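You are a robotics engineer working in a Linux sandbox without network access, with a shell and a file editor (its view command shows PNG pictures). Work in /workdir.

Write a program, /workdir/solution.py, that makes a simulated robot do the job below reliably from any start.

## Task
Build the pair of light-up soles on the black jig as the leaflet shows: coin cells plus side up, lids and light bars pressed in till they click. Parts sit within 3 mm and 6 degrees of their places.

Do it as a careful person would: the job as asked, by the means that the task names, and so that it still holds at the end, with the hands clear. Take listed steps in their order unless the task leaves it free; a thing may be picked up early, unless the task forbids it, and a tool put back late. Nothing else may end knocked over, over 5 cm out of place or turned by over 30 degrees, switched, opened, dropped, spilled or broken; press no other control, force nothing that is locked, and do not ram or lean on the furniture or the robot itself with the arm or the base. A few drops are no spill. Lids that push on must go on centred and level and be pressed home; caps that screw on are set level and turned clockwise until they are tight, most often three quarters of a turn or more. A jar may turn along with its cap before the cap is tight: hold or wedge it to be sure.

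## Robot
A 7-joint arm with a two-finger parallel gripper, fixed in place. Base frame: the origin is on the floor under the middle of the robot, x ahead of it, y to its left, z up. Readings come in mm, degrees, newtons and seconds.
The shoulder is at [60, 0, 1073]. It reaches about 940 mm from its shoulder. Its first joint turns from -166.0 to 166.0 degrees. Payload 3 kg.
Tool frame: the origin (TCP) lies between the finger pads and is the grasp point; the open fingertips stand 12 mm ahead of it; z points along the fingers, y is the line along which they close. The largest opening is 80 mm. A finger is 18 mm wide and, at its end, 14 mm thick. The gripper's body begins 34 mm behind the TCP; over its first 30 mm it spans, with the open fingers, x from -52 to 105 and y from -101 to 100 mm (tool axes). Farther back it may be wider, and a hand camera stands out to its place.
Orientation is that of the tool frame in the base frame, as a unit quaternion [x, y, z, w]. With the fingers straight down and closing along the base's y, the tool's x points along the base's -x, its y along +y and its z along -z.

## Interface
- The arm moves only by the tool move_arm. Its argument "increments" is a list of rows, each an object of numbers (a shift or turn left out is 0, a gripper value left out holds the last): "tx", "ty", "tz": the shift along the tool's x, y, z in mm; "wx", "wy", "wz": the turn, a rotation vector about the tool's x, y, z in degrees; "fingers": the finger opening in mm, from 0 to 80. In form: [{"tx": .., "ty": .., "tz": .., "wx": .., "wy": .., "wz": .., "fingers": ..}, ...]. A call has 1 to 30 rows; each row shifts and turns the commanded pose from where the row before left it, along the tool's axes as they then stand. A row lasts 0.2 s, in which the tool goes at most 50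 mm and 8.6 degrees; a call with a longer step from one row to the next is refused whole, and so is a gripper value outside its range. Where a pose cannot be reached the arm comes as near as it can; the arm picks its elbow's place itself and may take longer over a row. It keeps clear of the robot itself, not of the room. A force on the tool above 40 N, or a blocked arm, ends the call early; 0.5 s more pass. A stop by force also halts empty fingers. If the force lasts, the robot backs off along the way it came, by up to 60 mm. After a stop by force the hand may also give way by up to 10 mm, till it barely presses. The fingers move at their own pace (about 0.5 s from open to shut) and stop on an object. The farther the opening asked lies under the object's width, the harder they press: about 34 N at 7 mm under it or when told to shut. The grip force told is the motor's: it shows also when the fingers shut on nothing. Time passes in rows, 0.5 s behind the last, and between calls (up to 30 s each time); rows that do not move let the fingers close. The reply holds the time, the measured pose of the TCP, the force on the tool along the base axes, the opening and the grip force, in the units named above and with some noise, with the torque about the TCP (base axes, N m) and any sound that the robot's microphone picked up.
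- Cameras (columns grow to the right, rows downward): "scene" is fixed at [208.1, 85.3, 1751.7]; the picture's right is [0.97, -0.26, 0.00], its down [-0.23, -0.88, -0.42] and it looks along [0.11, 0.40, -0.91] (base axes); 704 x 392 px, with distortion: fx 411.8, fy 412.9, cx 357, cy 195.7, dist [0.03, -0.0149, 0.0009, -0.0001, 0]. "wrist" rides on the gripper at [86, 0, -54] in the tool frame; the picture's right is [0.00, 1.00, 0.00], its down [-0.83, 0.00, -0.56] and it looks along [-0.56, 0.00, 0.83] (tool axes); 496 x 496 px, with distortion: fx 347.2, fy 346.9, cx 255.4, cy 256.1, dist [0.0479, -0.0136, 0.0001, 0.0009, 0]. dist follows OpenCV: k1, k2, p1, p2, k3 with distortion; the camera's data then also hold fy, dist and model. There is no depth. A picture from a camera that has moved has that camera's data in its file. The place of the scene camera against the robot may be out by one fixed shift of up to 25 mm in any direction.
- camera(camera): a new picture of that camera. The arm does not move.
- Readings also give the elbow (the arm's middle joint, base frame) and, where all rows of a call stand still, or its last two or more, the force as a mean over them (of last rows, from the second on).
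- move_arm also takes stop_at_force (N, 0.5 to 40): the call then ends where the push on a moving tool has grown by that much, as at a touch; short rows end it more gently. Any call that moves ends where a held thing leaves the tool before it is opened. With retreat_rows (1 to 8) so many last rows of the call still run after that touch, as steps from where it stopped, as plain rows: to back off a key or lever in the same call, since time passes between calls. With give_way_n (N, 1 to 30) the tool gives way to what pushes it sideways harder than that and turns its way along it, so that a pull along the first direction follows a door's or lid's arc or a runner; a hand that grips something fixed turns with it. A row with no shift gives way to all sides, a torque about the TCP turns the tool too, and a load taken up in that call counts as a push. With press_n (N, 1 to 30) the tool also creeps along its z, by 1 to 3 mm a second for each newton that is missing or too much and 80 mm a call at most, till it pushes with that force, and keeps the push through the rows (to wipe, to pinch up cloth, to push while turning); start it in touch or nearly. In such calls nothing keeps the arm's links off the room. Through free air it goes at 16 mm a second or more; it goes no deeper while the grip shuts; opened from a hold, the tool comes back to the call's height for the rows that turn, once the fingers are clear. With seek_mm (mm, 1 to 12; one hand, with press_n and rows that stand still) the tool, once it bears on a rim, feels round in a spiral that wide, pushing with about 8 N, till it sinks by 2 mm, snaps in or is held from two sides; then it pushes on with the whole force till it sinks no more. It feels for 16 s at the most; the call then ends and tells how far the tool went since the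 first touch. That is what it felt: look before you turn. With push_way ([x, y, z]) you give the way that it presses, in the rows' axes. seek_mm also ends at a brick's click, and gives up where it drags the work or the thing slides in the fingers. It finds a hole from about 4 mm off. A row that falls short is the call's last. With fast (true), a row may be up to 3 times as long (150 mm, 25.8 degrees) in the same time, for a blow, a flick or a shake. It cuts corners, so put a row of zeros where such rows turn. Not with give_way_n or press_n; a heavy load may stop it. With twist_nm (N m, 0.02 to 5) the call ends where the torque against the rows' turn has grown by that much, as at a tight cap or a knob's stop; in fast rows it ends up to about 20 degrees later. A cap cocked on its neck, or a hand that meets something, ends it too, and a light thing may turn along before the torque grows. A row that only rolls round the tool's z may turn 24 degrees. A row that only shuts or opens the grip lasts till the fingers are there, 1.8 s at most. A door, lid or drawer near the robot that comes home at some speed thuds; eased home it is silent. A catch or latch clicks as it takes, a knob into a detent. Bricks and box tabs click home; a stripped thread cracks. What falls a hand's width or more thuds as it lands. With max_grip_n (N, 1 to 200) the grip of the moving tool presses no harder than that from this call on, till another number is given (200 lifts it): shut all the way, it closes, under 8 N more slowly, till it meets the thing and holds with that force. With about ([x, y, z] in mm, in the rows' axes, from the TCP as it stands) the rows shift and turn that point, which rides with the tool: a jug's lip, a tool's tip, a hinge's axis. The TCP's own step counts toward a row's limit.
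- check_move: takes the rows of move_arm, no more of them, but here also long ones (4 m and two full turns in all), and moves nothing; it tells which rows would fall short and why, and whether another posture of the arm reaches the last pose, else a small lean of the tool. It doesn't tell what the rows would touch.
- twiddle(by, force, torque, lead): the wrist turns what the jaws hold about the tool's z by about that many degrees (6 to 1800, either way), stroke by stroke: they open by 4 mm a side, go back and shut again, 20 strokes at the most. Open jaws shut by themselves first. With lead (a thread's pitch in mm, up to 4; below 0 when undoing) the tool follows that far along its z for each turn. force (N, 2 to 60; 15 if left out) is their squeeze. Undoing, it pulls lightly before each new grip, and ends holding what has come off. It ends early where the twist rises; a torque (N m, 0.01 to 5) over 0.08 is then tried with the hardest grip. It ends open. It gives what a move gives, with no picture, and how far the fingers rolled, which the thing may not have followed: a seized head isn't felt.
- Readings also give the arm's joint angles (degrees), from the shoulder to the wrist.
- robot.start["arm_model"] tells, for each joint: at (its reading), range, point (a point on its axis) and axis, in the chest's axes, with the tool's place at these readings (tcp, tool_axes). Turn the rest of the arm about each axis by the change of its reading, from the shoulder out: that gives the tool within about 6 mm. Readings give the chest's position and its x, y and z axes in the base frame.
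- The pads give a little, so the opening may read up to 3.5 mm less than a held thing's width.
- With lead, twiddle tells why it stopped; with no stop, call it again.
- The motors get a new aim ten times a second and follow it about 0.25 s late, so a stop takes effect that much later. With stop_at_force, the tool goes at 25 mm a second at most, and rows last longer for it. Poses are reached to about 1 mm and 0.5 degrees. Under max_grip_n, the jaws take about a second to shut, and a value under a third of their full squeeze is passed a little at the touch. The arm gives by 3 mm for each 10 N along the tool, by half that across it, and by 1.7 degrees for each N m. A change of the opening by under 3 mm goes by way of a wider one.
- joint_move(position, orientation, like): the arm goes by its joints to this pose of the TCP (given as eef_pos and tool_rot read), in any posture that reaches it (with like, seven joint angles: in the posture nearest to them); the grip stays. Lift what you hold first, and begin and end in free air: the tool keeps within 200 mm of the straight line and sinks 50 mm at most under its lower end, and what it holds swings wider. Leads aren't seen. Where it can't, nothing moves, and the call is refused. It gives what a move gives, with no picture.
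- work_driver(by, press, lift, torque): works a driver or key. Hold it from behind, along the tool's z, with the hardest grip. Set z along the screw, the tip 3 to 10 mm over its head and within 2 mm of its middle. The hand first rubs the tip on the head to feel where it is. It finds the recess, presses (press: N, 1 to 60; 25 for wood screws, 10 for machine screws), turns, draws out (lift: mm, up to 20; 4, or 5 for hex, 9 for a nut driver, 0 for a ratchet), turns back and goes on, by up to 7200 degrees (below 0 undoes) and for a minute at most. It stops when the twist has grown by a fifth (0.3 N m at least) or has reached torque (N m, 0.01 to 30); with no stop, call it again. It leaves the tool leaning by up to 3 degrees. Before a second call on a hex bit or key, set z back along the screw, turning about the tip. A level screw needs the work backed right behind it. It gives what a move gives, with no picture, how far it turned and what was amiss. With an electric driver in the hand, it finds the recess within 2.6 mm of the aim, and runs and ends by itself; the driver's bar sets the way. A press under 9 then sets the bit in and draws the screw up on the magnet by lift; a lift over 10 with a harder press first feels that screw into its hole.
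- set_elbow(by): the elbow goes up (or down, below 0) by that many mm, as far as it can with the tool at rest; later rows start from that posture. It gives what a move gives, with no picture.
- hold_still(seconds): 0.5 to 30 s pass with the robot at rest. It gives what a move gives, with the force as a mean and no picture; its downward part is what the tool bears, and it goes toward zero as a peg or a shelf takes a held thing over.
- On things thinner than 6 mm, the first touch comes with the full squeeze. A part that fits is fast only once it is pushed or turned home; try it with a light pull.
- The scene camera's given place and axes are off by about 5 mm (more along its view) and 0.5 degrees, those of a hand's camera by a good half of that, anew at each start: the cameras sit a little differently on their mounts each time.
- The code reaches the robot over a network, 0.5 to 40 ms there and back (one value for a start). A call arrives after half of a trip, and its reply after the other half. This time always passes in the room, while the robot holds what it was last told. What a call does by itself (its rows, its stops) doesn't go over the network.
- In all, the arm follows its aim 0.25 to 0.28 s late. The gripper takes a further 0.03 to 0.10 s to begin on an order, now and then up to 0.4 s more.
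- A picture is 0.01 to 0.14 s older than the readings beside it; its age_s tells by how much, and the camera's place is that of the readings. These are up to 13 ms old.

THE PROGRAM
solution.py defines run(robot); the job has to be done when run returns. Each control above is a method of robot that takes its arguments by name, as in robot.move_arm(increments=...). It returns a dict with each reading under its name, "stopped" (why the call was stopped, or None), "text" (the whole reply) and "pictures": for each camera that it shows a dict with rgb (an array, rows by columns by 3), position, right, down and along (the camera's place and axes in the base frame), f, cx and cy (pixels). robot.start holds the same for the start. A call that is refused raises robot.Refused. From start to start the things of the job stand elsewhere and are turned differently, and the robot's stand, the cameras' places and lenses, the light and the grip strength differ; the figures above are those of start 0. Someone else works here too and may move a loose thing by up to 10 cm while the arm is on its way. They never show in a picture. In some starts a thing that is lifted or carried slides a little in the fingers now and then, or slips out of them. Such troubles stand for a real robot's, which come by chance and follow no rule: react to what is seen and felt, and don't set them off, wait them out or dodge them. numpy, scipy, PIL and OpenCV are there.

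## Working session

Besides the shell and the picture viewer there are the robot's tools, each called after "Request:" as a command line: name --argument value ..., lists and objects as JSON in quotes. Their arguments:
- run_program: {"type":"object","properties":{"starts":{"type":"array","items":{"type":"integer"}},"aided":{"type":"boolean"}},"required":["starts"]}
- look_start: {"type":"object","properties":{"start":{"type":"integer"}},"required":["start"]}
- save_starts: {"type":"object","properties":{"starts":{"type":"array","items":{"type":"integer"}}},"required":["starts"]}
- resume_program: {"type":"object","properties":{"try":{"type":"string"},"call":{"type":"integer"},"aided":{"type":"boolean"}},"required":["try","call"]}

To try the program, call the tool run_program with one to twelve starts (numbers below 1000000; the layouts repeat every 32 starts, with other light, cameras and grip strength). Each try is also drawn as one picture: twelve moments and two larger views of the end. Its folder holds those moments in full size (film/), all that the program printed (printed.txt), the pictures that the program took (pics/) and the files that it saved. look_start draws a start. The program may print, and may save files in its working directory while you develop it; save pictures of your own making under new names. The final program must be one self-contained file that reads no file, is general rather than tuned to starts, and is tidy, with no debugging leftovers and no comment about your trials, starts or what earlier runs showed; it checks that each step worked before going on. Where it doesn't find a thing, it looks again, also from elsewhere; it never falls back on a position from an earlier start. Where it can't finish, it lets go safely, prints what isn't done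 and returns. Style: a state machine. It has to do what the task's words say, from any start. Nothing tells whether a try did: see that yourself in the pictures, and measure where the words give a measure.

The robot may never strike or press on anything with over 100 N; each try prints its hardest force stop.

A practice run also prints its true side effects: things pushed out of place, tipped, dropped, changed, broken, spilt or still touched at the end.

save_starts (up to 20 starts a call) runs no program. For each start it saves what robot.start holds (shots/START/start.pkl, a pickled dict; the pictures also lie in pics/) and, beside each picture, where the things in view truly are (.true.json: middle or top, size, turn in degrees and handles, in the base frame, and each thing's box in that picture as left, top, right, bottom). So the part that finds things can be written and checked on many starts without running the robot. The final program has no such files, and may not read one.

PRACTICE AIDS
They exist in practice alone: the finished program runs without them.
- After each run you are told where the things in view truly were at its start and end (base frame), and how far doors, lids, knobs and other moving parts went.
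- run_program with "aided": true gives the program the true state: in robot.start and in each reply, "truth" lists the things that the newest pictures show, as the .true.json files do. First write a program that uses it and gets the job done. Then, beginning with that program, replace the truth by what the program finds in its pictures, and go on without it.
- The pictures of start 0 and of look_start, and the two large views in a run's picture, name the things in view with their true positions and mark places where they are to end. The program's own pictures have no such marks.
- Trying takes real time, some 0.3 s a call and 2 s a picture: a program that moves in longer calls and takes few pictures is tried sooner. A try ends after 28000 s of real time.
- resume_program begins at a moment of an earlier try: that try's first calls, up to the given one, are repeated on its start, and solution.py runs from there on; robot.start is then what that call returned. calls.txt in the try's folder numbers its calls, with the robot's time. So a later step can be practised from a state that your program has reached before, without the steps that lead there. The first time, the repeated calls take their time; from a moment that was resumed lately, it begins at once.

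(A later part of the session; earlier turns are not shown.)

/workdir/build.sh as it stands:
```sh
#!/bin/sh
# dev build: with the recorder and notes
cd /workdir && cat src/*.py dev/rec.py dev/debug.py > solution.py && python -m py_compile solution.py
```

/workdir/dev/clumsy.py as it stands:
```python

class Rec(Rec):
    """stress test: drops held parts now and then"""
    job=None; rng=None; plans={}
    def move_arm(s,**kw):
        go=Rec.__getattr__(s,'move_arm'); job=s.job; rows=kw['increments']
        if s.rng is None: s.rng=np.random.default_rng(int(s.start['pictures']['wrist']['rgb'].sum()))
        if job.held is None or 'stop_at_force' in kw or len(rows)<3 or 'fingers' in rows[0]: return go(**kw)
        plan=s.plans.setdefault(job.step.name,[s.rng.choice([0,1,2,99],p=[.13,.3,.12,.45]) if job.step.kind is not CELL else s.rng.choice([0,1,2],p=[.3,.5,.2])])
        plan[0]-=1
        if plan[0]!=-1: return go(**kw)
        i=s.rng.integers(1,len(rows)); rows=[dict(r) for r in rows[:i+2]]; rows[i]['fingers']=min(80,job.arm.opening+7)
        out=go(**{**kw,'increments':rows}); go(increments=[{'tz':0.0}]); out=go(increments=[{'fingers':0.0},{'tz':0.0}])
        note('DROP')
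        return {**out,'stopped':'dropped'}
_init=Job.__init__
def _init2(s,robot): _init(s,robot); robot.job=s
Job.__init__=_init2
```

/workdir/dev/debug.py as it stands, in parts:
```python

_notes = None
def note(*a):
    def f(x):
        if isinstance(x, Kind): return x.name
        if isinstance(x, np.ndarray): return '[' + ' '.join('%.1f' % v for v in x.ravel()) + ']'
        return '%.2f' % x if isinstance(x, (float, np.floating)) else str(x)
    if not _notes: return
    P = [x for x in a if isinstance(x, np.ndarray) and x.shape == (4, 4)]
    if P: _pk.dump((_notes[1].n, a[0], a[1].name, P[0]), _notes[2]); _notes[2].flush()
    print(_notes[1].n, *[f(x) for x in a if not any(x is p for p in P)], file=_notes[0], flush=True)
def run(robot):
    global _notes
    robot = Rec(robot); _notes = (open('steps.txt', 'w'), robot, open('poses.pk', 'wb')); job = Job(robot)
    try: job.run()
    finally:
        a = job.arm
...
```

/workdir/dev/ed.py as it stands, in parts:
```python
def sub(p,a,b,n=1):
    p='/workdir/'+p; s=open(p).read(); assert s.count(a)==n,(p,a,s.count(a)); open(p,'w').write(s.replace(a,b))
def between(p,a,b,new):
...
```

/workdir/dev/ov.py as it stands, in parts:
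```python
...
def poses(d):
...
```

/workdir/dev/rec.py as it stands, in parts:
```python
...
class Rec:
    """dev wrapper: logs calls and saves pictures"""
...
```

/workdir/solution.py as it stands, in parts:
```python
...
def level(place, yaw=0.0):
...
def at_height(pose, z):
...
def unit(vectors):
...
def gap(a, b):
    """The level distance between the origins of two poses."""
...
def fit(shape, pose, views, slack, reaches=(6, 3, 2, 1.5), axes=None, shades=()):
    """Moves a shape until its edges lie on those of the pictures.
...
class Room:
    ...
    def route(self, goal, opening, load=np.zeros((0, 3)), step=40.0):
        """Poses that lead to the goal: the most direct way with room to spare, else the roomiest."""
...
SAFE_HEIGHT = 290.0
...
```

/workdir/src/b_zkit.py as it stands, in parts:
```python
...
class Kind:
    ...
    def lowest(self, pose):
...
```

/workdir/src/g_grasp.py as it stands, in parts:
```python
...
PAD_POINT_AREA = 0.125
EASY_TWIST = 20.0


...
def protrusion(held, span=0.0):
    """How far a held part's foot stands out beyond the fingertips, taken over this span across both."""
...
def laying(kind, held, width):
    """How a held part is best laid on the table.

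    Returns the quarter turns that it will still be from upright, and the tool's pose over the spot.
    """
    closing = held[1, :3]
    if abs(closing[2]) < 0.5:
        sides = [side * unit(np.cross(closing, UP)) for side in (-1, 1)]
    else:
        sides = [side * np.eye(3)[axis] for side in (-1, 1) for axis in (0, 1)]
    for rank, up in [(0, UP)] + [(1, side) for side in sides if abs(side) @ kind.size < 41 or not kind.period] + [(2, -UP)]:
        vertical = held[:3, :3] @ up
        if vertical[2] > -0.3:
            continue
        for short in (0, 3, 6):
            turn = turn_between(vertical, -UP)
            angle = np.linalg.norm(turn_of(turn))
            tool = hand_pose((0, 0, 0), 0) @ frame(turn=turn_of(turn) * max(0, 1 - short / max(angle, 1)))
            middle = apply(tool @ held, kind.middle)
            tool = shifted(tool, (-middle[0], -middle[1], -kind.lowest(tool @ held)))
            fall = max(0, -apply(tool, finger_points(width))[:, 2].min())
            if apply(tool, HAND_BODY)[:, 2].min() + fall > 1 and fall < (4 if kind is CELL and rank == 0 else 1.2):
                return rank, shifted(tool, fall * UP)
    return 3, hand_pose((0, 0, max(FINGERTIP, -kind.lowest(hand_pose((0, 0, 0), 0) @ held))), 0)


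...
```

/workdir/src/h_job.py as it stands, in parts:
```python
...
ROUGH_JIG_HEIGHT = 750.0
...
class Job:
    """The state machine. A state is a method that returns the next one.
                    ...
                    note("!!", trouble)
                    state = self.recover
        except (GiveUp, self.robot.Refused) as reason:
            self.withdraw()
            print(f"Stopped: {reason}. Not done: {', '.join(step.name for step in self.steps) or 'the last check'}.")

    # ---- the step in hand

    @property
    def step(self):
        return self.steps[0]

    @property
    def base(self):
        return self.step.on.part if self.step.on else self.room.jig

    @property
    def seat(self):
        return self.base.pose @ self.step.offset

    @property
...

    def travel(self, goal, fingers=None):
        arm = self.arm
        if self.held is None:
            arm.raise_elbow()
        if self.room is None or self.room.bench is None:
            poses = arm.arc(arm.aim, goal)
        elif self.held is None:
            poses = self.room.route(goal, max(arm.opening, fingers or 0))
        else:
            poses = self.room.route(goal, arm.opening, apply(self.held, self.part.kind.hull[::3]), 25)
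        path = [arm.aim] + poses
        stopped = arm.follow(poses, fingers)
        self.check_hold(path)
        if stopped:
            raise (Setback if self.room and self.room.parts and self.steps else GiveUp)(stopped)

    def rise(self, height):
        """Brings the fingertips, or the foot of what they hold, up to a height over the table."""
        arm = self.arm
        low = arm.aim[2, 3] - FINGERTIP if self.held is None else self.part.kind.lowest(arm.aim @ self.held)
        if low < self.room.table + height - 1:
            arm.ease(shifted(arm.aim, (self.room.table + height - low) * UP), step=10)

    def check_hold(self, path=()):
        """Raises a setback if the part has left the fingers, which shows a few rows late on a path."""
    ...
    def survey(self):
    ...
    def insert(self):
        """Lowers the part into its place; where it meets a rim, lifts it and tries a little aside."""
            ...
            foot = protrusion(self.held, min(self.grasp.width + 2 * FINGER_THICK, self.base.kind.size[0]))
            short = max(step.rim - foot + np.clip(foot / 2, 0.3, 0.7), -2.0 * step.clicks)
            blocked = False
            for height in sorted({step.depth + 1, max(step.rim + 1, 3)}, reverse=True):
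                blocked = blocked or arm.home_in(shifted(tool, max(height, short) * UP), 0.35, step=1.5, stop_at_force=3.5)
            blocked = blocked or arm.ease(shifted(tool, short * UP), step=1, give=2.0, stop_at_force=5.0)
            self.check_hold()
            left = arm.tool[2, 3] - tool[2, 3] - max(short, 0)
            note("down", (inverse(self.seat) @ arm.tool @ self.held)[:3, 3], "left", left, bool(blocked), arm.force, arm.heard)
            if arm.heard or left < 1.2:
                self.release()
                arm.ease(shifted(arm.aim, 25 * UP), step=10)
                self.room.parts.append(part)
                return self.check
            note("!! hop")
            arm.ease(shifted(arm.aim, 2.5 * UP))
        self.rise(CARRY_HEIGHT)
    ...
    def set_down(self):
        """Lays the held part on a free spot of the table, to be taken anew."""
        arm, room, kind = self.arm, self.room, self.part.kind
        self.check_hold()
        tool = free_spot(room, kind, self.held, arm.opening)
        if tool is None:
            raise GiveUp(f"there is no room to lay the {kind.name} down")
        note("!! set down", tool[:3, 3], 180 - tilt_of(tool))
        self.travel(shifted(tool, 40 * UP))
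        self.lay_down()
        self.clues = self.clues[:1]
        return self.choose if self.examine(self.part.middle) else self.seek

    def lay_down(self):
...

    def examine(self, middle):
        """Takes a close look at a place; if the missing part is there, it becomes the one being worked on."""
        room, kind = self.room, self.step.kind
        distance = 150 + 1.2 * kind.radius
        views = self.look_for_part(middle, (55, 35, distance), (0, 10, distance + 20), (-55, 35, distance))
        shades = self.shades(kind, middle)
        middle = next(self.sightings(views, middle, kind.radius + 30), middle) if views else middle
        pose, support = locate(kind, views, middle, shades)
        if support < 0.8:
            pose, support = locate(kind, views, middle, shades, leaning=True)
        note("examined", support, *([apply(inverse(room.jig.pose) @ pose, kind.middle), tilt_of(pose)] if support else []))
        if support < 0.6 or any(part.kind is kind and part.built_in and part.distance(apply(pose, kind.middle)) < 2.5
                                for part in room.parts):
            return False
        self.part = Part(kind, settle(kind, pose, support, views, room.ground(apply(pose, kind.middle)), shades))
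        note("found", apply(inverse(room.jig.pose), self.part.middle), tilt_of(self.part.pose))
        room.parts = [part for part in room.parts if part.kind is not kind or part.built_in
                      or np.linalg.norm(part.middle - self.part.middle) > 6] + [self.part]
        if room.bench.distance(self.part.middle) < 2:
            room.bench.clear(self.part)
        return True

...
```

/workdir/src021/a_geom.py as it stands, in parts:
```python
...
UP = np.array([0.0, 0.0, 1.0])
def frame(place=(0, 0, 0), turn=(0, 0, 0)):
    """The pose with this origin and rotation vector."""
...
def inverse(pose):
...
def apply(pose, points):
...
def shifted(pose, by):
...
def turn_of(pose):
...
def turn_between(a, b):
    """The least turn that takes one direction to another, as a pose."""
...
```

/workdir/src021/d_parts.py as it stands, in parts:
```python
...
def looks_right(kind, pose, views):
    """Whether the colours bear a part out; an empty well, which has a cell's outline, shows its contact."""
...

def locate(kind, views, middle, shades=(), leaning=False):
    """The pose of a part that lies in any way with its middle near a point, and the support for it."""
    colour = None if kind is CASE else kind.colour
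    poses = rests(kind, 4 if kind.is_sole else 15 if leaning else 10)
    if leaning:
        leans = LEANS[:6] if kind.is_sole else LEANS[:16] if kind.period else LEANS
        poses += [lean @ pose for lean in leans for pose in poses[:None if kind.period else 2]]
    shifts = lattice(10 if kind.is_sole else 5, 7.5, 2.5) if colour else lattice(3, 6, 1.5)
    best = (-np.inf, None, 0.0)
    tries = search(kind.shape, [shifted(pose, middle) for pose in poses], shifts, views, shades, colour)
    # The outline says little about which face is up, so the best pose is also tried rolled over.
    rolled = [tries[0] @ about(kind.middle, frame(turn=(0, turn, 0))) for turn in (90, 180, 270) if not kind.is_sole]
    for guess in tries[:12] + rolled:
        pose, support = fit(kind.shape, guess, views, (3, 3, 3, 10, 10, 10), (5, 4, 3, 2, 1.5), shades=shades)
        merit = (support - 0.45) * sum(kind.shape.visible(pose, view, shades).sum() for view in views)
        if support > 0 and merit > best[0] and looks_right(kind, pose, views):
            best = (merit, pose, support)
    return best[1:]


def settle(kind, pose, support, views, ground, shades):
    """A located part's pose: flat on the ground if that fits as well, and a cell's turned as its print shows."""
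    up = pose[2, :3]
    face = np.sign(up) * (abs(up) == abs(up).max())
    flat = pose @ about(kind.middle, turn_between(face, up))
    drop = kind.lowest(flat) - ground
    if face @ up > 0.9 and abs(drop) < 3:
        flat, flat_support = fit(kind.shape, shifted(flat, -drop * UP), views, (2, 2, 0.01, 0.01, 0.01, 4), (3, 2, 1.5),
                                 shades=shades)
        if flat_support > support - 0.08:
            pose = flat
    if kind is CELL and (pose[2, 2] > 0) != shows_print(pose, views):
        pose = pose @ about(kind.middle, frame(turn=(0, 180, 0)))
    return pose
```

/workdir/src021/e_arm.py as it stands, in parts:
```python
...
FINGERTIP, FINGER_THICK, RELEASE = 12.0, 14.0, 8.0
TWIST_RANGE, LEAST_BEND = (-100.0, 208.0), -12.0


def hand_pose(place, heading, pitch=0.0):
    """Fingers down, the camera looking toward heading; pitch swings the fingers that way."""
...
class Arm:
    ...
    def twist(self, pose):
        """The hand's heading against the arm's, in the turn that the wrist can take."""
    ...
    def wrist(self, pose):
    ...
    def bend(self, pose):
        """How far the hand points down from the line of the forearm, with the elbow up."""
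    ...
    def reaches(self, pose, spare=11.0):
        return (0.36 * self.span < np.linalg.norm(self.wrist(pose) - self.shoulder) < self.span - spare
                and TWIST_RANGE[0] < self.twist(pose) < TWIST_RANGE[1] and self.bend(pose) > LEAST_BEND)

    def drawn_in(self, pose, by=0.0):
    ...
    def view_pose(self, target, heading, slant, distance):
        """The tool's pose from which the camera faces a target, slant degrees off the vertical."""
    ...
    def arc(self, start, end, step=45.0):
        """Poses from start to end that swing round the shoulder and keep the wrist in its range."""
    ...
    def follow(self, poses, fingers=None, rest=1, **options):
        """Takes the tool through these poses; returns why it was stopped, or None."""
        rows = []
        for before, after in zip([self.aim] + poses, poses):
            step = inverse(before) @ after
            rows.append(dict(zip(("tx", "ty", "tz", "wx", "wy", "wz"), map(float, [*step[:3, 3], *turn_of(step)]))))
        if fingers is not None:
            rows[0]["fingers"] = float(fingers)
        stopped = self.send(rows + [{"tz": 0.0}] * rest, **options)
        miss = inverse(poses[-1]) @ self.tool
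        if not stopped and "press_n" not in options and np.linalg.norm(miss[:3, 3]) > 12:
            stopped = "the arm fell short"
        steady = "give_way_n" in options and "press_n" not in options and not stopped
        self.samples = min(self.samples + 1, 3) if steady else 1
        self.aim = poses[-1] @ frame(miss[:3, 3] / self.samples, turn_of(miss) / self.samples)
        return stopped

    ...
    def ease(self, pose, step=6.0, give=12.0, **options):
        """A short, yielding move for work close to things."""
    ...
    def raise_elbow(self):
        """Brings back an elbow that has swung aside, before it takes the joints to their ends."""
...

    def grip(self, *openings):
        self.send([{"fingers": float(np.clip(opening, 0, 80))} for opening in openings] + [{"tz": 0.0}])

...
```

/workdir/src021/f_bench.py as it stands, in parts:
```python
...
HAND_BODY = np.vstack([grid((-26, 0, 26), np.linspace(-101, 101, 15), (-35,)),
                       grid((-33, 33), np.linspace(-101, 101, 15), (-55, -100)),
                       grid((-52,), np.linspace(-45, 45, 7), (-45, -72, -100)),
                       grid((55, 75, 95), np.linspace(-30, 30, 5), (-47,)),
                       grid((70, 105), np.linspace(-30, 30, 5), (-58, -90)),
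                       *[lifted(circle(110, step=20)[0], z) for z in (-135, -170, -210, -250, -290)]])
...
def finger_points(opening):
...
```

```bash
cd /workdir && cat dev/replay.py; grep -h -E "found|== |set down" runs/022_start138/steps.txt | awk '$1>=403 && $1<=560' | cut -c1-130;  grep -h -E "found|== |set down" runs/022_start134/steps.txt | awk '$1>=299 && $1<=530' | cut -c1-130; python - <<'E'
import sys; sys.path.insert(0,'dev')
from ov import *
for r,ns in (('137',(326,365,403,422)),('138',(442,460,492,510))):
  d='runs/022_start'+r; arm,jig,vs=survey(d); V={v.n:v for v in vs}
  for n,l,k,p in poses(d):
    if l=='gripped' and n in ns:
        held=inverse(V[n].tool)@p; w=V[n].opening; out=[]
        vertical=held[:3,:3]@UP
        for short in (0,3,6,9):
            turn = turn_between(vertical, -UP); angle = np.linalg.norm(turn_of(turn))
            tool = hand_pose((0, 0, 0), 0) @ frame(turn=turn_of(turn) * max(0, 1 - short / max(angle, 1)))
            tool = shifted(tool, (0,0, -k.lowest(tool @ held))); fall = max(0, -apply(tool, finger_points(w))[:, 2].min())
            out.append('%.1f/%.1f'%(fall,apply(tool, HAND_BODY)[:, 2].min() + fall))
        print(r,n,vertical,'%.1f'%angle,'prot %.1f'%protrusion(held),out)
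E
```

```text
import sys; sys.path.insert(0,'/workdir/dev')
from lib import *
import resource,lib
class Replay:
    """feeds the recorded replies of a try to the program (the moves asked are ignored)"""
    class Refused(Exception): pass
    def __init__(s,d,last):
        s.f=open(d+'/replies.pk','rb'); s.start=pickle.load(s.f)[3]; s.n=0; s.last=last
    def __getattr__(s,k):
        def f(**kw):
            if s.n>=s.last: raise EOFError
            s.n,kk,_,o=pickle.load(s.f)
            if kk!=k: raise EOFError(f'diverged at {s.n}: {k} for {kk}')
            return o
        return f
def replay(d,last,verbose=False):
    r=Replay(d,last); job=Job(r)
    if verbose: lib.note=lambda *a: print(r.n,*[x.name if isinstance(x,Kind) else x for x in a if not(isinstance(x,np.ndarray) and x.shape==(4,4))],'rss',resource.getrusage(0).ru_maxrss//1024,'cpu %.0f'%time.process_time())
    try: job.run()
    except EOFError as e: print('end',r.n,e)
    return job
if __name__=='__main__':
    print(resource.getrusage(0).ru_maxrss//1024); replay(sys.argv[1],int(sys.argv[2]),True)
415 found [-130.3 6.7 6.6] 180.00
415 == blue light bar in the left sole [361.9 624.0 753.5] pitch 0.00 twist -42.54 width 8.90
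423 !! set down [308.2 640.6 763.0] 1.84
433 found [-181.4 -19.1 6.6] 180.00
433 == blue light bar in the left sole [307.6 641.8 753.5] pitch 32.00 twist -90.54 width 43.70
443 !! set down [275.4 651.1 754.9] 48.65
453 found [-220.1 -39.3 4.5] 90.00
453 == blue light bar in the left sole [272.3 652.8 744.6] pitch 52.00 twist 89.15 width 43.70
461 !! set down [262.2 643.7 755.2] 31.52
471 found [-221.1 -39.2 6.8] 21.11
471 == blue light bar in the left sole [266.0 657.9 740.7] pitch 21.11 twist 89.75 width 8.90
485 found [-220.5 -40.9 6.7] 180.00
485 == blue light bar in the left sole [264.5 654.0 753.5] pitch 32.00 twist -0.49 width 43.70
493 !! set down [276.5 650.8 754.8] 49.43
503 found [-219.2 -39.8 4.4] 90.00
503 == blue light bar in the left sole [259.9 655.9 744.6] pitch 52.00 twist -89.79 width 43.70
511 !! set down [262.4 644.4 755.2] 32.23
522 found [-220.2 -40.3 6.6] 0.00
522 == blue light bar in the left sole [265.1 654.2 740.2] pitch 0.00 twist 90.05 width 8.90
543 found [-165.0 -24.5 6.6] 0.00
543 == blue light bar in the left sole [315.3 626.4 740.2] pitch 0.00 twist 60.40 width 8.90
311 found [231.4 13.1 0.5] 179.64
311 == coin cell in the right sole [587.1 337.7 742.5] pitch 0.09 twist 99.08 width 20
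319 !! set down [570.1 364.8 753.5] 1.32
329 found [200.1 18.0 0.3] 179.78
329 == coin cell in the right sole [568.4 363.3 742.3] pitch 0.22 twist 69.06 width 20
338 !! set down [569.7 364.5 752.9] 0.98
348 found [198.5 19.6 -0.1] 178.62
360 found [198.6 19.5 1.5] 180.00
360 == coin cell in the right sole [568.4 365.4 743.6] pitch 52.00 twist 82.09 width 20
368 !! set down [559.3 357.3 755.4] 31.72
378 found [198.9 9.5 1.5] 0.00
378 == coin cell in the right sole [561.6 358.0 740.5] pitch 0.00 twist 22.59 width 20
405 == battery lid in the left sole [267.4 315.2 740.4] pitch 0.01 twist -2.39 width 28.90
428 == battery lid in the right sole [57.8 563.6 740.5] pitch 4.00 twist 14.55 width 34.80
452 found [-256.8 -200.6 4.3] 180.00
452 == battery lid in the right sole [90.6 531.2 749.0] pitch 24.00 twist 101.53 width 28.90
460 !! set down [121.3 487.5 764.5] 60.14
471 found [-200.0 -201.7 17.4] 90.00
471 == battery lid in the right sole [126.1 488.7 757.9] pitch 32.00 twist 120.41 width 28.90
479 !! set down [135.1 496.3 768.4] 30.95
490 found [-199.5 -199.2 17.4] 90.00
490 == battery lid in the right sole [129.5 488.4 757.9] pitch 32.00 twist 150.12 width 28.90
498 !! set down [122.5 488.0 755.0] 51.76
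508 found [-199.9 -199.9 4.3] 0.00
508 == battery lid in the right sole [131.3 491.5 740.5] pitch 0.00 twist -59.76 width 28.90
137 326 [ 0.86 -0.   -0.5 ] 59.7 prot -3.5 ['3.5/-8.4', '2.4/-4.7', '1.2/-0.9', '0.0/2.8']
137 365 [ 0.88  0.   -0.48] 61.5 prot -3.7 ['3.7/-10.6', '2.6/-6.9', '1.4/-3.2', '0.3/0.5']
137 403 [ 0.85  0.   -0.52] 58.5 prot -2.8 ['2.8/-6.8', '1.6/-3.1', '0.4/0.6', '0.0/5.1']
137 422 [ 0.88  0.   -0.48] 61.4 prot -3.9 ['3.9/-10.5', '2.8/-6.8', '1.7/-3.0', '0.6/0.7']
138 442 [0.58 0.   0.82] 144.7 prot -0.0 ['36.9/-235.6', '35.6/-229.4', '34.2/-222.6', '32.7/-215.2']
138 460 [-0.61  0.   -0.79] 37.5 prot -2.6 ['2.7/-5.6', '1.9/-0.1', '1.0/5.3', '0.1/10.8']
138 492 [0.57 0.   0.82] 145.4 prot -1.0 ['38.2/-237.1', '37.0/-231.0', '35.6/-224.4', '34.2/-217.1']
138 510 [-0.62  0.   -0.79] 38.2 prot -1.9 ['2.0/-6.9', '1.1/-1.4', '0.3/4.0', '0.0/10.0']
```

```bash
cd /workdir && python - <<'E'
import sys; sys.path.insert(0,'dev')
from ed import *
J='src/h_job.py'; G='src/g_grasp.py'; A='src/e_arm.py'; P='src/d_parts.py'
sub(G,'for short in (0, 3, 6):','for short in (0, 3, 6, 9, 12):')
sub(P,'''        if flat_support > support - 0.08:
''','''        if flat_support > support - (0.25 if drop < -0.6 and face @ up > 0.995 else 0.08):
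''')
sub(A,'''    @property
    def force(self):
        return np.array(self.reading["contact_force"], float)

''','')
sub(J,', bool(blocked), arm.force, arm.heard)',', bool(blocked), np.array(arm.reading["contact_force"]), arm.heard)')
sub(A,'''TWIST_RANGE, LEAST_BEND = (-100.0, 208.0), -12.0
''','''TWIST_RANGE, EASY_TWIST, LEAST_BEND = (-100.0, 208.0), 20.0, -12.0
FELL_SHORT = "the arm fell short"
''')
sub(G,'EASY_TWIST = 20.0\n','')
sub(A,'stopped = "the arm fell short"','stopped = FELL_SHORT')
sub(A,'''        return (0.36 * self.span < np.linalg.norm(self.wrist(pose) - self.shoulder) < self.span - spare
                and TWIST_RANGE[0] < self.twist(pose) < TWIST_RANGE[1] and self.bend(pose) > LEAST_BEND)
''','''        """Whether the arm gets there in its usual posture; a lean aside would flip a wrist that is not bent."""
        aside = np.degrees(np.arcsin(abs(pose[:3, 2] @ unit(np.cross(UP, pose[:3, 3] - self.shoulder)))))
        return (0.36 * self.span < np.linalg.norm(self.wrist(pose) - self.shoulder) < self.span - spare
                and TWIST_RANGE[0] < self.twist(pose) < TWIST_RANGE[1]
                and self.bend(pose) > min(LEAST_BEND + 1.5 * aside, 12))
''')
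sub(A,'''    def grip(self, *openings):
''','''    def unwind(self, height):
        """Frees an arm whose joints are at their ends: it rises, then goes by its joints to its usual posture."""
        self.ease(at_height(self.aim, max(self.aim[2, 3], height - 120)), step=15)
        bearing = self.bearing(self.aim[:3, 3])
        pose = level((*self.shoulder[:2], height), bearing) @ hand_pose((460, 0, 0), EASY_TWIST)
        self.reading = self.robot.joint_move(position=pose[:3, 3].tolist(),
                                             orientation=Rotation.from_matrix(pose[:3, :3]).as_quat().tolist(),
                                             like=[float(bearing), -10, 0, 135, 0, 55, -EASY_TWIST])
        self.aim, self.samples = self.tool, 1
        note("!! unwound", np.array(self.reading["joint angles"]))

    def grip(self, *openings):
''')
between(J,'    def travel(self, goal, fingers=None):','    def rise(self','''    def route(self, goal, fingers):
        arm = self.arm
        if self.room is None or self.room.bench is None:
            return arm.arc(arm.aim, goal)
        if self.held is None:
            return self.room.route(goal, max(arm.opening, fingers or 0))
        return self.room.route(goal, arm.opening, apply(self.held, self.part.kind.hull[::3]), 25)

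    def travel(self, goal, fingers=None):
        arm = self.arm
        if self.held is None:
            arm.raise_elbow()
        for last in (False, True):
            path = [arm.aim] + self.route(goal, fingers)
            stopped = arm.follow(path[1:], fingers)
            self.check_hold(path)
            if not stopped:
                return
            if last or stopped != FELL_SHORT:
                raise (Setback if self.room and self.room.parts and self.steps else GiveUp)(stopped)
            arm.unwind(ROUGH_JIG_HEIGHT + SAFE_HEIGHT)

''')
sub(J,'''        return self.choose if self.examine(self.part.middle) else self.seek
''','''        return self.choose if self.examine(self.part.middle, self.part.pose) else self.seek
''')
sub(J,'''    def examine(self, middle):
''','''    def examine(self, middle, expected=None):
''')
sub(J,'''        pose, support = locate(kind, views, middle, shades)
        if support < 0.8:
            pose, support = locate(kind, views, middle, shades, leaning=True)
''','''        pose, support = fit(kind.seated, self.seat, views, (1, 1, 0.5, 0.5, 0.5, 1), (3, 2, 1.5),
                            shades=shades if kind.seated is kind.shape else ())
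        if gap(self.seat, frame(middle)) > 6 or support < 0.85 or not looks_right(kind, pose, views):
            pose, support = locate(kind, views, middle, shades, expected)
        if support < 0.8:
            pose, support = locate(kind, views, middle, shades, expected, leaning=True)
''')
sub(P,'def locate(kind, views, middle, shades=(), leaning=False):\n    """The pose of a part that lies in any way with its middle near a point, and the support for it."""',
 'def locate(kind, views, middle, shades=(), expected=None, leaning=False):\n    """The pose of a part that lies in any way with its middle near a point, and the support for it.\n\n    In doubt the expected pose wins.\n    """')
sub(P,'''    for guess in tries[:12] + rolled:
''','''    for guess in tries[:12] + rolled + [expected] * (expected is not None):
''')
sub(P,'merit = (support - 0.45) * sum(','merit = (support - (0.41 if guess is expected else 0.45)) * sum(')
E
cat > dev/x_flip.py <<'E'

def note(*a): print(*a)
def run(robot):
    robot=Rec(robot); job=Job(robot); arm=job.arm
    job.travel(at_height(arm.aim,1090),80)
    t=np.array([147.,434,745]); b=arm.bearing(t)
    job.travel(arm.view_pose(t,b,10,400))
    for p in (arm.view_pose(t,b,10,197),arm.view_pose(t,b-55,35,177),hand_pose((159,425,815),b+61,32),hand_pose((159,425,800),b+61,32),hand_pose((330,490,830),b-20,-30),
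       arm.view_pose(t,b,10,197),arm.view_pose(t,b-55,35,177),hand_pose((159,425,815),b+61,32),arm.view_pose(t,b+55,35,177),arm.view_pose(t,b,10,197)):
        job.travel(p); print(arm.reaches(p),round(arm.bend(p)),arm.reading['joint angles'])
E
cat src/*.py dev/rec.py dev/x_flip.py > solution.py
```

```text
(no output)
```

Request:
run_program --starts '[136]' --aided true

```text
start 136: the program ran to its end; ended at 35 s after 14 calls; force stops 0; side effects: none; picture: runs/023_start136/film.png
truly, at the start (base frame, mm): left trainer sole middle [262.0, 602.0, 751.0], turned -41.0 degrees; battery case middle [176.0, 455.0, 748.0], turned -82.0 degrees; coin cell middle [141.0, 629.0, 759.0], turned -28.0 degrees; forefoot pad middle [34.0, 527.0, 746.0], turned -64.0 degrees; right trainer sole middle [508.0, 316.0, 751.0], turned -42.0 degrees; battery case middle [323.0, 283.0, 748.0], turned 11.0 degrees; coin cell middle [556.0, 242.0, 759.0], turned -66.0 degrees; forefoot pad middle [446.0, 178.0, 746.0], turned -107.0 degrees; light bar middle [221.0, 343.0, 746.0], turned 63.0 degrees; light bar middle [290.0, 755.0, 746.0], turned -25.0 degrees; battery lid middle [112.0, 480.0, 744.0], turned 35.0 degrees; light bar middle [299.0, 231.0, 746.0], turned -99.0 degrees; light bar middle [633.0, 336.0, 746.0], turned -87.0 degrees; battery lid middle [454.0, 98.0, 744.0], turned -116.0 degrees; parts board middle [556.0, 242.0, 748.0], turned -66.0 degrees
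truly, at the end (base frame, mm): left trainer sole middle [262.0, 602.0, 751.0], turned -41.0 degrees; battery case middle [176.0, 455.0, 748.0], turned -82.0 degrees; coin cell middle [141.0, 629.0, 759.0], turned -28.0 degrees; forefoot pad middle [34.0, 527.0, 746.0], turned -64.0 degrees; right trainer sole middle [508.0, 316.0, 751.0], turned -42.0 degrees; battery case middle [323.0, 283.0, 748.0], turned 11.0 degrees; coin cell middle [556.0, 242.0, 759.0], turned -66.0 degrees; forefoot pad middle [446.0, 178.0, 746.0], turned -107.0 degrees; light bar middle [221.0, 343.0, 746.0], turned 63.0 degrees; light bar middle [290.0, 755.0, 746.0], turned -25.0 degrees; battery lid middle [112.0, 480.0, 744.0], turned 35.0 degrees; light bar middle [633.0, 336.0, 746.0], turned -87.0 degrees; parts board middle [141.0, 629.0, 748.0], turned -28.0 degrees; small top block middle [-28.0, 603.0, 757.0], turned -42.0 degrees; large top block middle [42.0, 673.0, 759.0], turned -43.0 degrees; medium heel part middle [134.0, 763.0, 770.0], turned -42.0 degrees
True 72 [64.9, 19.9, 13.9, 125.4, -5.4, 59.6, 4.0]
True 33 [72.0, 9.2, 7.5, 150.3, -5.2, 20.1, 60.5]
False 12 [-13.3, 54.2, 61.4, 148.4, -65.6, 15.4, -36.6]
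False 10 [-10.1, 55.1, 57.6, 146.7, -67.6, 13.8, -36.2]
True 86 [24.6, 48.8, 43.5, 96.0, -28.1, 80.5, 20.6]
elbow [ 24.6  48.8  43.5  96.  -28.1  80.5  20.6] [56.4 38.4  5.1 97.3 -2.1 74.6  3.8]
True 72 [64.1, 19.5, 14.7, 125.7, -5.7, 59.7, 4.2]
True 33 [71.1, 9.4, 8.5, 149.9, -4.4, 20.4, 60.4]
False 12 [-12.7, 54.2, 61.0, 147.9, -64.9, 15.5, -37.6]
True 33 [-0.5, 32.1, 69.4, 145.6, -56.3, 35.6, -17.4]
elbow [ -0.5  32.1  69.4 145.6 -56.3  35.6 -17.4] [ 35.9  11.8  37.9 149.4 -18.2  21.9 -43.5]
True 72 [51.4, 21.6, 27.7, 125.4, -11.0, 60.5, 8.2]
```

```bash
cd /workdir && ./build.sh; sed 's/| contact_force.*| joint angles/| J/; s/tool_rot[^|]*//' runs/023_start136/log.txt | cut -c1-260
```

```text
1 move_arm 2 {} t: 0.9 | eef_pos: [390.1, 287.2, 1090.2] | | J: [40.5, -19.9, 0.5, 137.0, 0.2, 62.9, 40.9]
2 move_arm 14 {} t: 4.3 | eef_pos: [144.7, 424.6, 1054.2] | | J: [61.6, -3.7, 16.8, 122.6, 0.9, 85.4, -0.6]
3 move_arm 6 {} t: 6.0 | eef_pos: [151.7, 458.0, 852.7] | | J: [64.9, 19.9, 13.9, 125.4, -5.4, 59.6, 4.0]
4 move_arm 11 {} t: 8.7 | eef_pos: [133.8, 427.5, 835.4] | | J: [72.0, 9.2, 7.5, 150.3, -5.2, 20.1, 60.5]
5 move_arm 19 {} t: 13.2 | eef_pos: [158.7, 423.9, 816.8] | | J: [-13.3, 54.2, 61.4, 148.4, -65.6, 15.4, -36.6]
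6 move_arm 2 {} t: 14.1 | eef_pos: [158.6, 425.7, 799.4] | | J: [-10.1, 55.1, 57.6, 146.7, -67.6, 13.8, -36.2]
7 move_arm 19 {} t: 18.5 | eef_pos: [330.7, 489.8, 830.4] | | J: [24.6, 48.8, 43.5, 96.0, -28.1, 80.5, 20.6]
8 set_elbow 0 {'by': 150} t: 20.1 | eef_pos: [330.5, 490.5, 830.2] | | J: [56.4, 38.4, 5.1, 97.3, -2.1, 74.6, 3.8] | out of reach, approached as far as the arm can: row 1
9 move_arm 6 {} t: 21.8 | eef_pos: [151.8, 456.5, 855.1] | | J: [64.1, 19.5, 14.7, 125.7, -5.7, 59.7, 4.2]
10 move_arm 11 {} t: 24.5 | eef_pos: [133.7, 429.0, 835.8] | | J: [71.1, 9.4, 8.5, 149.9, -4.4, 20.4, 60.4]
11 move_arm 20 {} t: 29.1 | eef_pos: [159.6, 426.0, 814.4] | | J: [-12.7, 54.2, 61.0, 147.9, -64.9, 15.5, -37.6]
12 move_arm 6 {} t: 30.8 | eef_pos: [155.6, 424.4, 837.5] | | J: [-0.5, 32.1, 69.4, 145.6, -56.3, 35.6, -17.4]
13 set_elbow 0 {'by': 150} t: 32.5 | eef_pos: [155.8, 424.3, 837.1] | | J: [35.9, 11.8, 37.9, 149.4, -18.2, 21.9, -43.5] | out of reach, approached as far as the arm can: row 1
14 move_arm 11 {} t: 35.2 | eef_pos: [150.8, 456.5, 853.3] | | J: [51.4, 21.6, 27.7, 125.4, -11.0, 60.5, 8.2]
```

```bash
cd /workdir && ls && wc -l src/*.py && cat build.sh stress.sh final.sh && ls runs | tail -20
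```

```text
__pycache__
build.sh
dev
final.sh
pics
runs
shots
solution.py
src
src016
src018
src019
src021
start0
stress.sh
  103 src/a_geom.py
   95 src/b_shapes.py
  130 src/b_zkit.py
  215 src/c_view.py
   93 src/d_jig.py
  156 src/d_parts.py
  190 src/e_arm.py
  214 src/f_bench.py
  201 src/g_grasp.py
  573 src/h_job.py
 1970 total
#!/bin/sh
# dev build: with the recorder and notes
cd /workdir && cat src/*.py dev/rec.py dev/debug.py > solution.py && python -m py_compile solution.py
cd /workdir && cat src/*.py dev/rec.py dev/debug.py dev/clumsy.py > solution.py && python -m py_compile solution.py
#!/bin/sh
# final build: no recorder, no notes
cd /workdir && cat src/*.py | grep -v '^ *note(' > solution.py && python -m py_compile solution.py
019_start92
019_start93
019_start94
019_start95
020_start92
021_start106
021_start128
021_start129
021_start130
021_start131
021_start132
021_start133
021_start94
022_start134
022_start135
022_start136
022_start137
022_start138
022_start139
023_start136
```

```bash
cd /workdir && cat src/e_arm.py
```

```text
# ---------------------------------------------------------------- the arm

FINGERTIP, FINGER_THICK, RELEASE = 12.0, 14.0, 8.0
TWIST_RANGE, EASY_TWIST, LEAST_BEND = (-100.0, 208.0), 20.0, -12.0
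FELL_SHORT = "the arm fell short"


def hand_pose(place, heading, pitch=0.0):
    """Fingers down, the camera looking toward heading; pitch swings the fingers that way."""
    return level(place, heading) @ frame(turn=(0, 180 - pitch, 0))


class Arm:
    """Moves and pictures. aim is the pose that the tool scatters about, as judged from the readings."""

    def __init__(self, robot):
        self.robot = robot
        self.reading = robot.start
        self.heard = ""
        self.aim, self.samples = self.tool, 1
        model = robot.start["arm_model"]
        joints = np.array(model["point"], float)
        self.shoulder = np.array(robot.start["chest position"]) + joints[1]
        self.upper_arm, self.forearm = np.linalg.norm(joints[[1, 5]] - joints[3], axis=1)
        self.span = self.upper_arm + self.forearm
        wrist = (joints[5] - model["tcp"]) @ self.tool[:3, :3]
        self.wrist_aside, self.wrist_back = np.hypot(*wrist[:2]), -wrist[2]
        self.pairs = [(self.tool, camera_pose(robot.start["pictures"]["wrist"]))]
        self.mount_error = np.eye(4)
        self.learn_mount()

    @property
    def tool(self):
        return frame(self.reading["eef_pos"], Rotation.from_quat(self.reading["tool_rot"]).as_rotvec(degrees=True))

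    @property
    def opening(self):
        return self.reading["opening"]

    def learn_mount(self):
        """Splits the camera's told poses into a place on the tool and a fixed shift of the readings."""
        rows = np.vstack([np.c_[tool[:3, :3], np.eye(3)] for tool, _ in self.pairs] + [0.4 * np.eye(6)[3:]])
        sides = np.hstack([told[:3, 3] - tool[:3, 3] for tool, told in self.pairs] + [np.zeros(3)])
        place, self.reading_shift = np.linalg.lstsq(rows, sides, rcond=None)[0].reshape(2, 3)
        turns = Rotation.from_matrix([tool[:3, :3].T @ told[:3, :3] for tool, told in self.pairs])
        self.mount = frame(place, turns.mean().as_rotvec(degrees=True))

    def correct(self, view):
        told = shifted(view.told, -self.reading_shift)
        view.pose, view.tool = told @ self.mount_error, told @ inverse(self.mount)
        return view

    def look(self):
        view = View(self.robot.camera(camera="wrist")["pictures"]["wrist"], opening=self.opening)
        self.pairs.append((self.tool, view.told))
        return self.correct(view)

    def overview(self):
        return View(self.robot.camera(camera="scene")["pictures"]["scene"])

    def bearing(self, place):
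        return np.degrees(np.arctan2(place[1] - self.shoulder[1], place[0] - self.shoulder[0]))

    def twist(self, pose):
        """The hand's heading against the arm's, in the turn that the wrist can take."""
        middle = np.mean(TWIST_RANGE)
        return wrap(yaw_of(pose) - self.bearing(pose[:3, 3]) - middle) + middle

    def wrist(self, pose):
        axis = pose[:3, 2]
        back = pose[:3, 3] - self.wrist_back * axis
        inward = self.shoulder - back
        return back + self.wrist_aside * unit(inward - axis * (inward @ axis))

    def bend(self, pose):
        """How far the hand points down from the line of the forearm, with the elbow up."""
        way = self.wrist(pose) - self.shoulder
        length, out = np.linalg.norm(way), unit(way * (1, 1, 0))
        corner = np.arccos(min(1, (length ** 2 + self.forearm ** 2 - self.upper_arm ** 2) / (2 * length * self.forearm)))
        return np.degrees(np.arctan2(way @ out, -way[2]) - corner - np.arctan2(pose[:3, 2] @ out, -pose[2, 2]))

    def reaches(self, pose, spare=11.0):
        """Whether the arm gets there in its usual posture; a lean aside would flip a wrist that is not bent."""
        aside = np.degrees(np.arcsin(abs(pose[:3, 2] @ unit(np.cross(UP, pose[:3, 3] - self.shoulder)))))
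        return (0.36 * self.span < np.linalg.norm(self.wrist(pose) - self.shoulder) < self.span - spare
                and TWIST_RANGE[0] < self.twist(pose) < TWIST_RANGE[1]
                and self.bend(pose) > min(LEAST_BEND + 1.5 * aside, 12))

    def drawn_in(self, pose, by=0.0):
        """The pose moved toward the robot by so much where there is room, and as far as its reach demands."""
        out = (pose[:3, 3] - self.shoulder) * (1, 1, 0)
        beyond = np.linalg.norm(self.wrist(pose) - self.shoulder) - (self.span - 11.0)
        return shifted(pose, -unit(out) * max(0, min(by, np.linalg.norm(out) - 400), 1.1 * beyond))

    def view_pose(self, target, heading, slant, distance):
        """The tool's pose from which the camera faces a target, slant degrees off the vertical."""
        along = self.mount[:3, 2]
        pose = hand_pose((0, 0, 0), heading, slant + np.degrees(np.arctan2(along[0], along[2])))
        return shifted(pose, target - apply(pose, self.mount[:3, 3] + distance * along))

    def arc(self, start, end, step=45.0):
        """Poses from start to end that swing round the shoulder and keep the wrist in its range."""
        ends = np.array([(self.bearing(p[:3, 3]), np.hypot(*(p[:2, 3] - self.shoulder[:2])), p[2, 3], self.twist(p))
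                         for p in (start, end)])
        leans = [level((0, 0, 0), -yaw_of(p)) @ shifted(p, -p[:3, 3]) for p in (start, end)]
        lean = turn_of(inverse(leans[0]) @ leans[1])
        swing, out, up, twist = ends[1] - ends[0]
        length = np.linalg.norm([np.radians(swing) * ends[:, 1].max(), out, up])
        count = int(max(length / step, (abs(swing + twist) + np.linalg.norm(lean)) / 8.2)) + 1
        poses = []
        for share in np.linspace(0, 1, count + 1)[1:]:
            bearing, radius, z, twist = ends[0] + share * (ends[1] - ends[0])
            poses.append(self.drawn_in(level((*self.shoulder[:2], z), bearing) @ level((radius, 0, 0), twist)
                                       @ leans[0] @ frame(turn=share * lean)))
        return poses[:-1] + [end]

    @staticmethod
    def line(start, end, step=45.0):
        way, turn = end[:3, 3] - start[:3, 3], turn_of(inverse(start) @ end)
        count = int(max(np.linalg.norm(way) / step, np.linalg.norm(turn) / 8.2)) + 1
        return [shifted(start, share * way) @ frame(turn=share * turn) for share in np.linspace(0, 1, count + 1)[1:]]

    def send(self, rows, **options):
        """Runs rows; returns why they were stopped, or None."""
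        for first in range(0, len(rows), 30):
            self.reading = self.robot.move_arm(increments=rows[first:first + 30], **options)
            self.heard += str(self.reading.get("heard") or "")
            if self.reading["stopped"]:
                break
        return self.reading["stopped"]

    def follow(self, poses, fingers=None, rest=1, **options):
        """Takes the tool through these poses; returns why it was stopped, or None."""
        rows = []
        for before, after in zip([self.aim] + poses, poses):
            step = inverse(before) @ after
            rows.append(dict(zip(("tx", "ty", "tz", "wx", "wy", "wz"), map(float, [*step[:3, 3], *turn_of(step)]))))
        if fingers is not None:
            rows[0]["fingers"] = float(fingers)
        stopped = self.send(rows + [{"tz": 0.0}] * rest, **options)
        miss = inverse(poses[-1]) @ self.tool
        if not stopped and "press_n" not in options and np.linalg.norm(miss[:3, 3]) > 12:
            stopped = FELL_SHORT
        steady = "give_way_n" in options and "press_n" not in options and not stopped
        self.samples = min(self.samples + 1, 3) if steady else 1
        self.aim = poses[-1] @ frame(miss[:3, 3] / self.samples, turn_of(miss) / self.samples)
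        return stopped

    def move(self, pose, step=45.0, **options):
        return self.follow(self.line(self.aim, pose, step), **options)

    def ease(self, pose, step=6.0, give=12.0, **options):
        """A short, yielding move for work close to things."""
        return self.move(pose, step, rest=0, give_way_n=give, **options)

    def home_in(self, pose, within, **options):
        """Eases to a pose until the tool stands right over it."""
        for _ in range(7):
            stopped = self.ease(pose, **options)
            if stopped or gap(self.tool, pose) < within:
                break
        return stopped

    def raise_elbow(self):
        """Brings back an elbow that has swung aside, before it takes the joints to their ends."""
        joints = self.reading["joint angles"]
        if abs(joints[2]) > 34 and joints[5] > 35 and -170 < joints[6] < 60:
            self.reading = self.robot.set_elbow(by=150)
            self.aim, self.samples = self.tool, 1
            note("elbow", np.array(joints), np.array(self.reading["joint angles"]))

    def unwind(self, height):
        """Frees an arm whose joints are at their ends: it rises, then goes by its joints to its usual posture."""
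        self.ease(at_height(self.aim, max(self.aim[2, 3], height - 120)), step=15)
        bearing = self.bearing(self.aim[:3, 3])
        pose = level((*self.shoulder[:2], height), bearing) @ hand_pose((460, 0, 0), EASY_TWIST)
        self.reading = self.robot.joint_move(position=pose[:3, 3].tolist(),
                                             orientation=Rotation.from_matrix(pose[:3, :3]).as_quat().tolist(),
                                             like=[float(bearing), -10, 0, 135, 0, 55, -EASY_TWIST])
        self.aim, self.samples = self.tool, 1
        note("!! unwound", np.array(self.reading["joint angles"]))

    def grip(self, *openings):
        self.send([{"fingers": float(np.clip(opening, 0, 80))} for opening in openings] + [{"tz": 0.0}])

    def let_go(self):
        """Opens the fingers by stages, so that they do not flick what they held."""
        self.grip(*(self.opening + np.array([-3.5, 0, 3.5, RELEASE + 0.8])))
```

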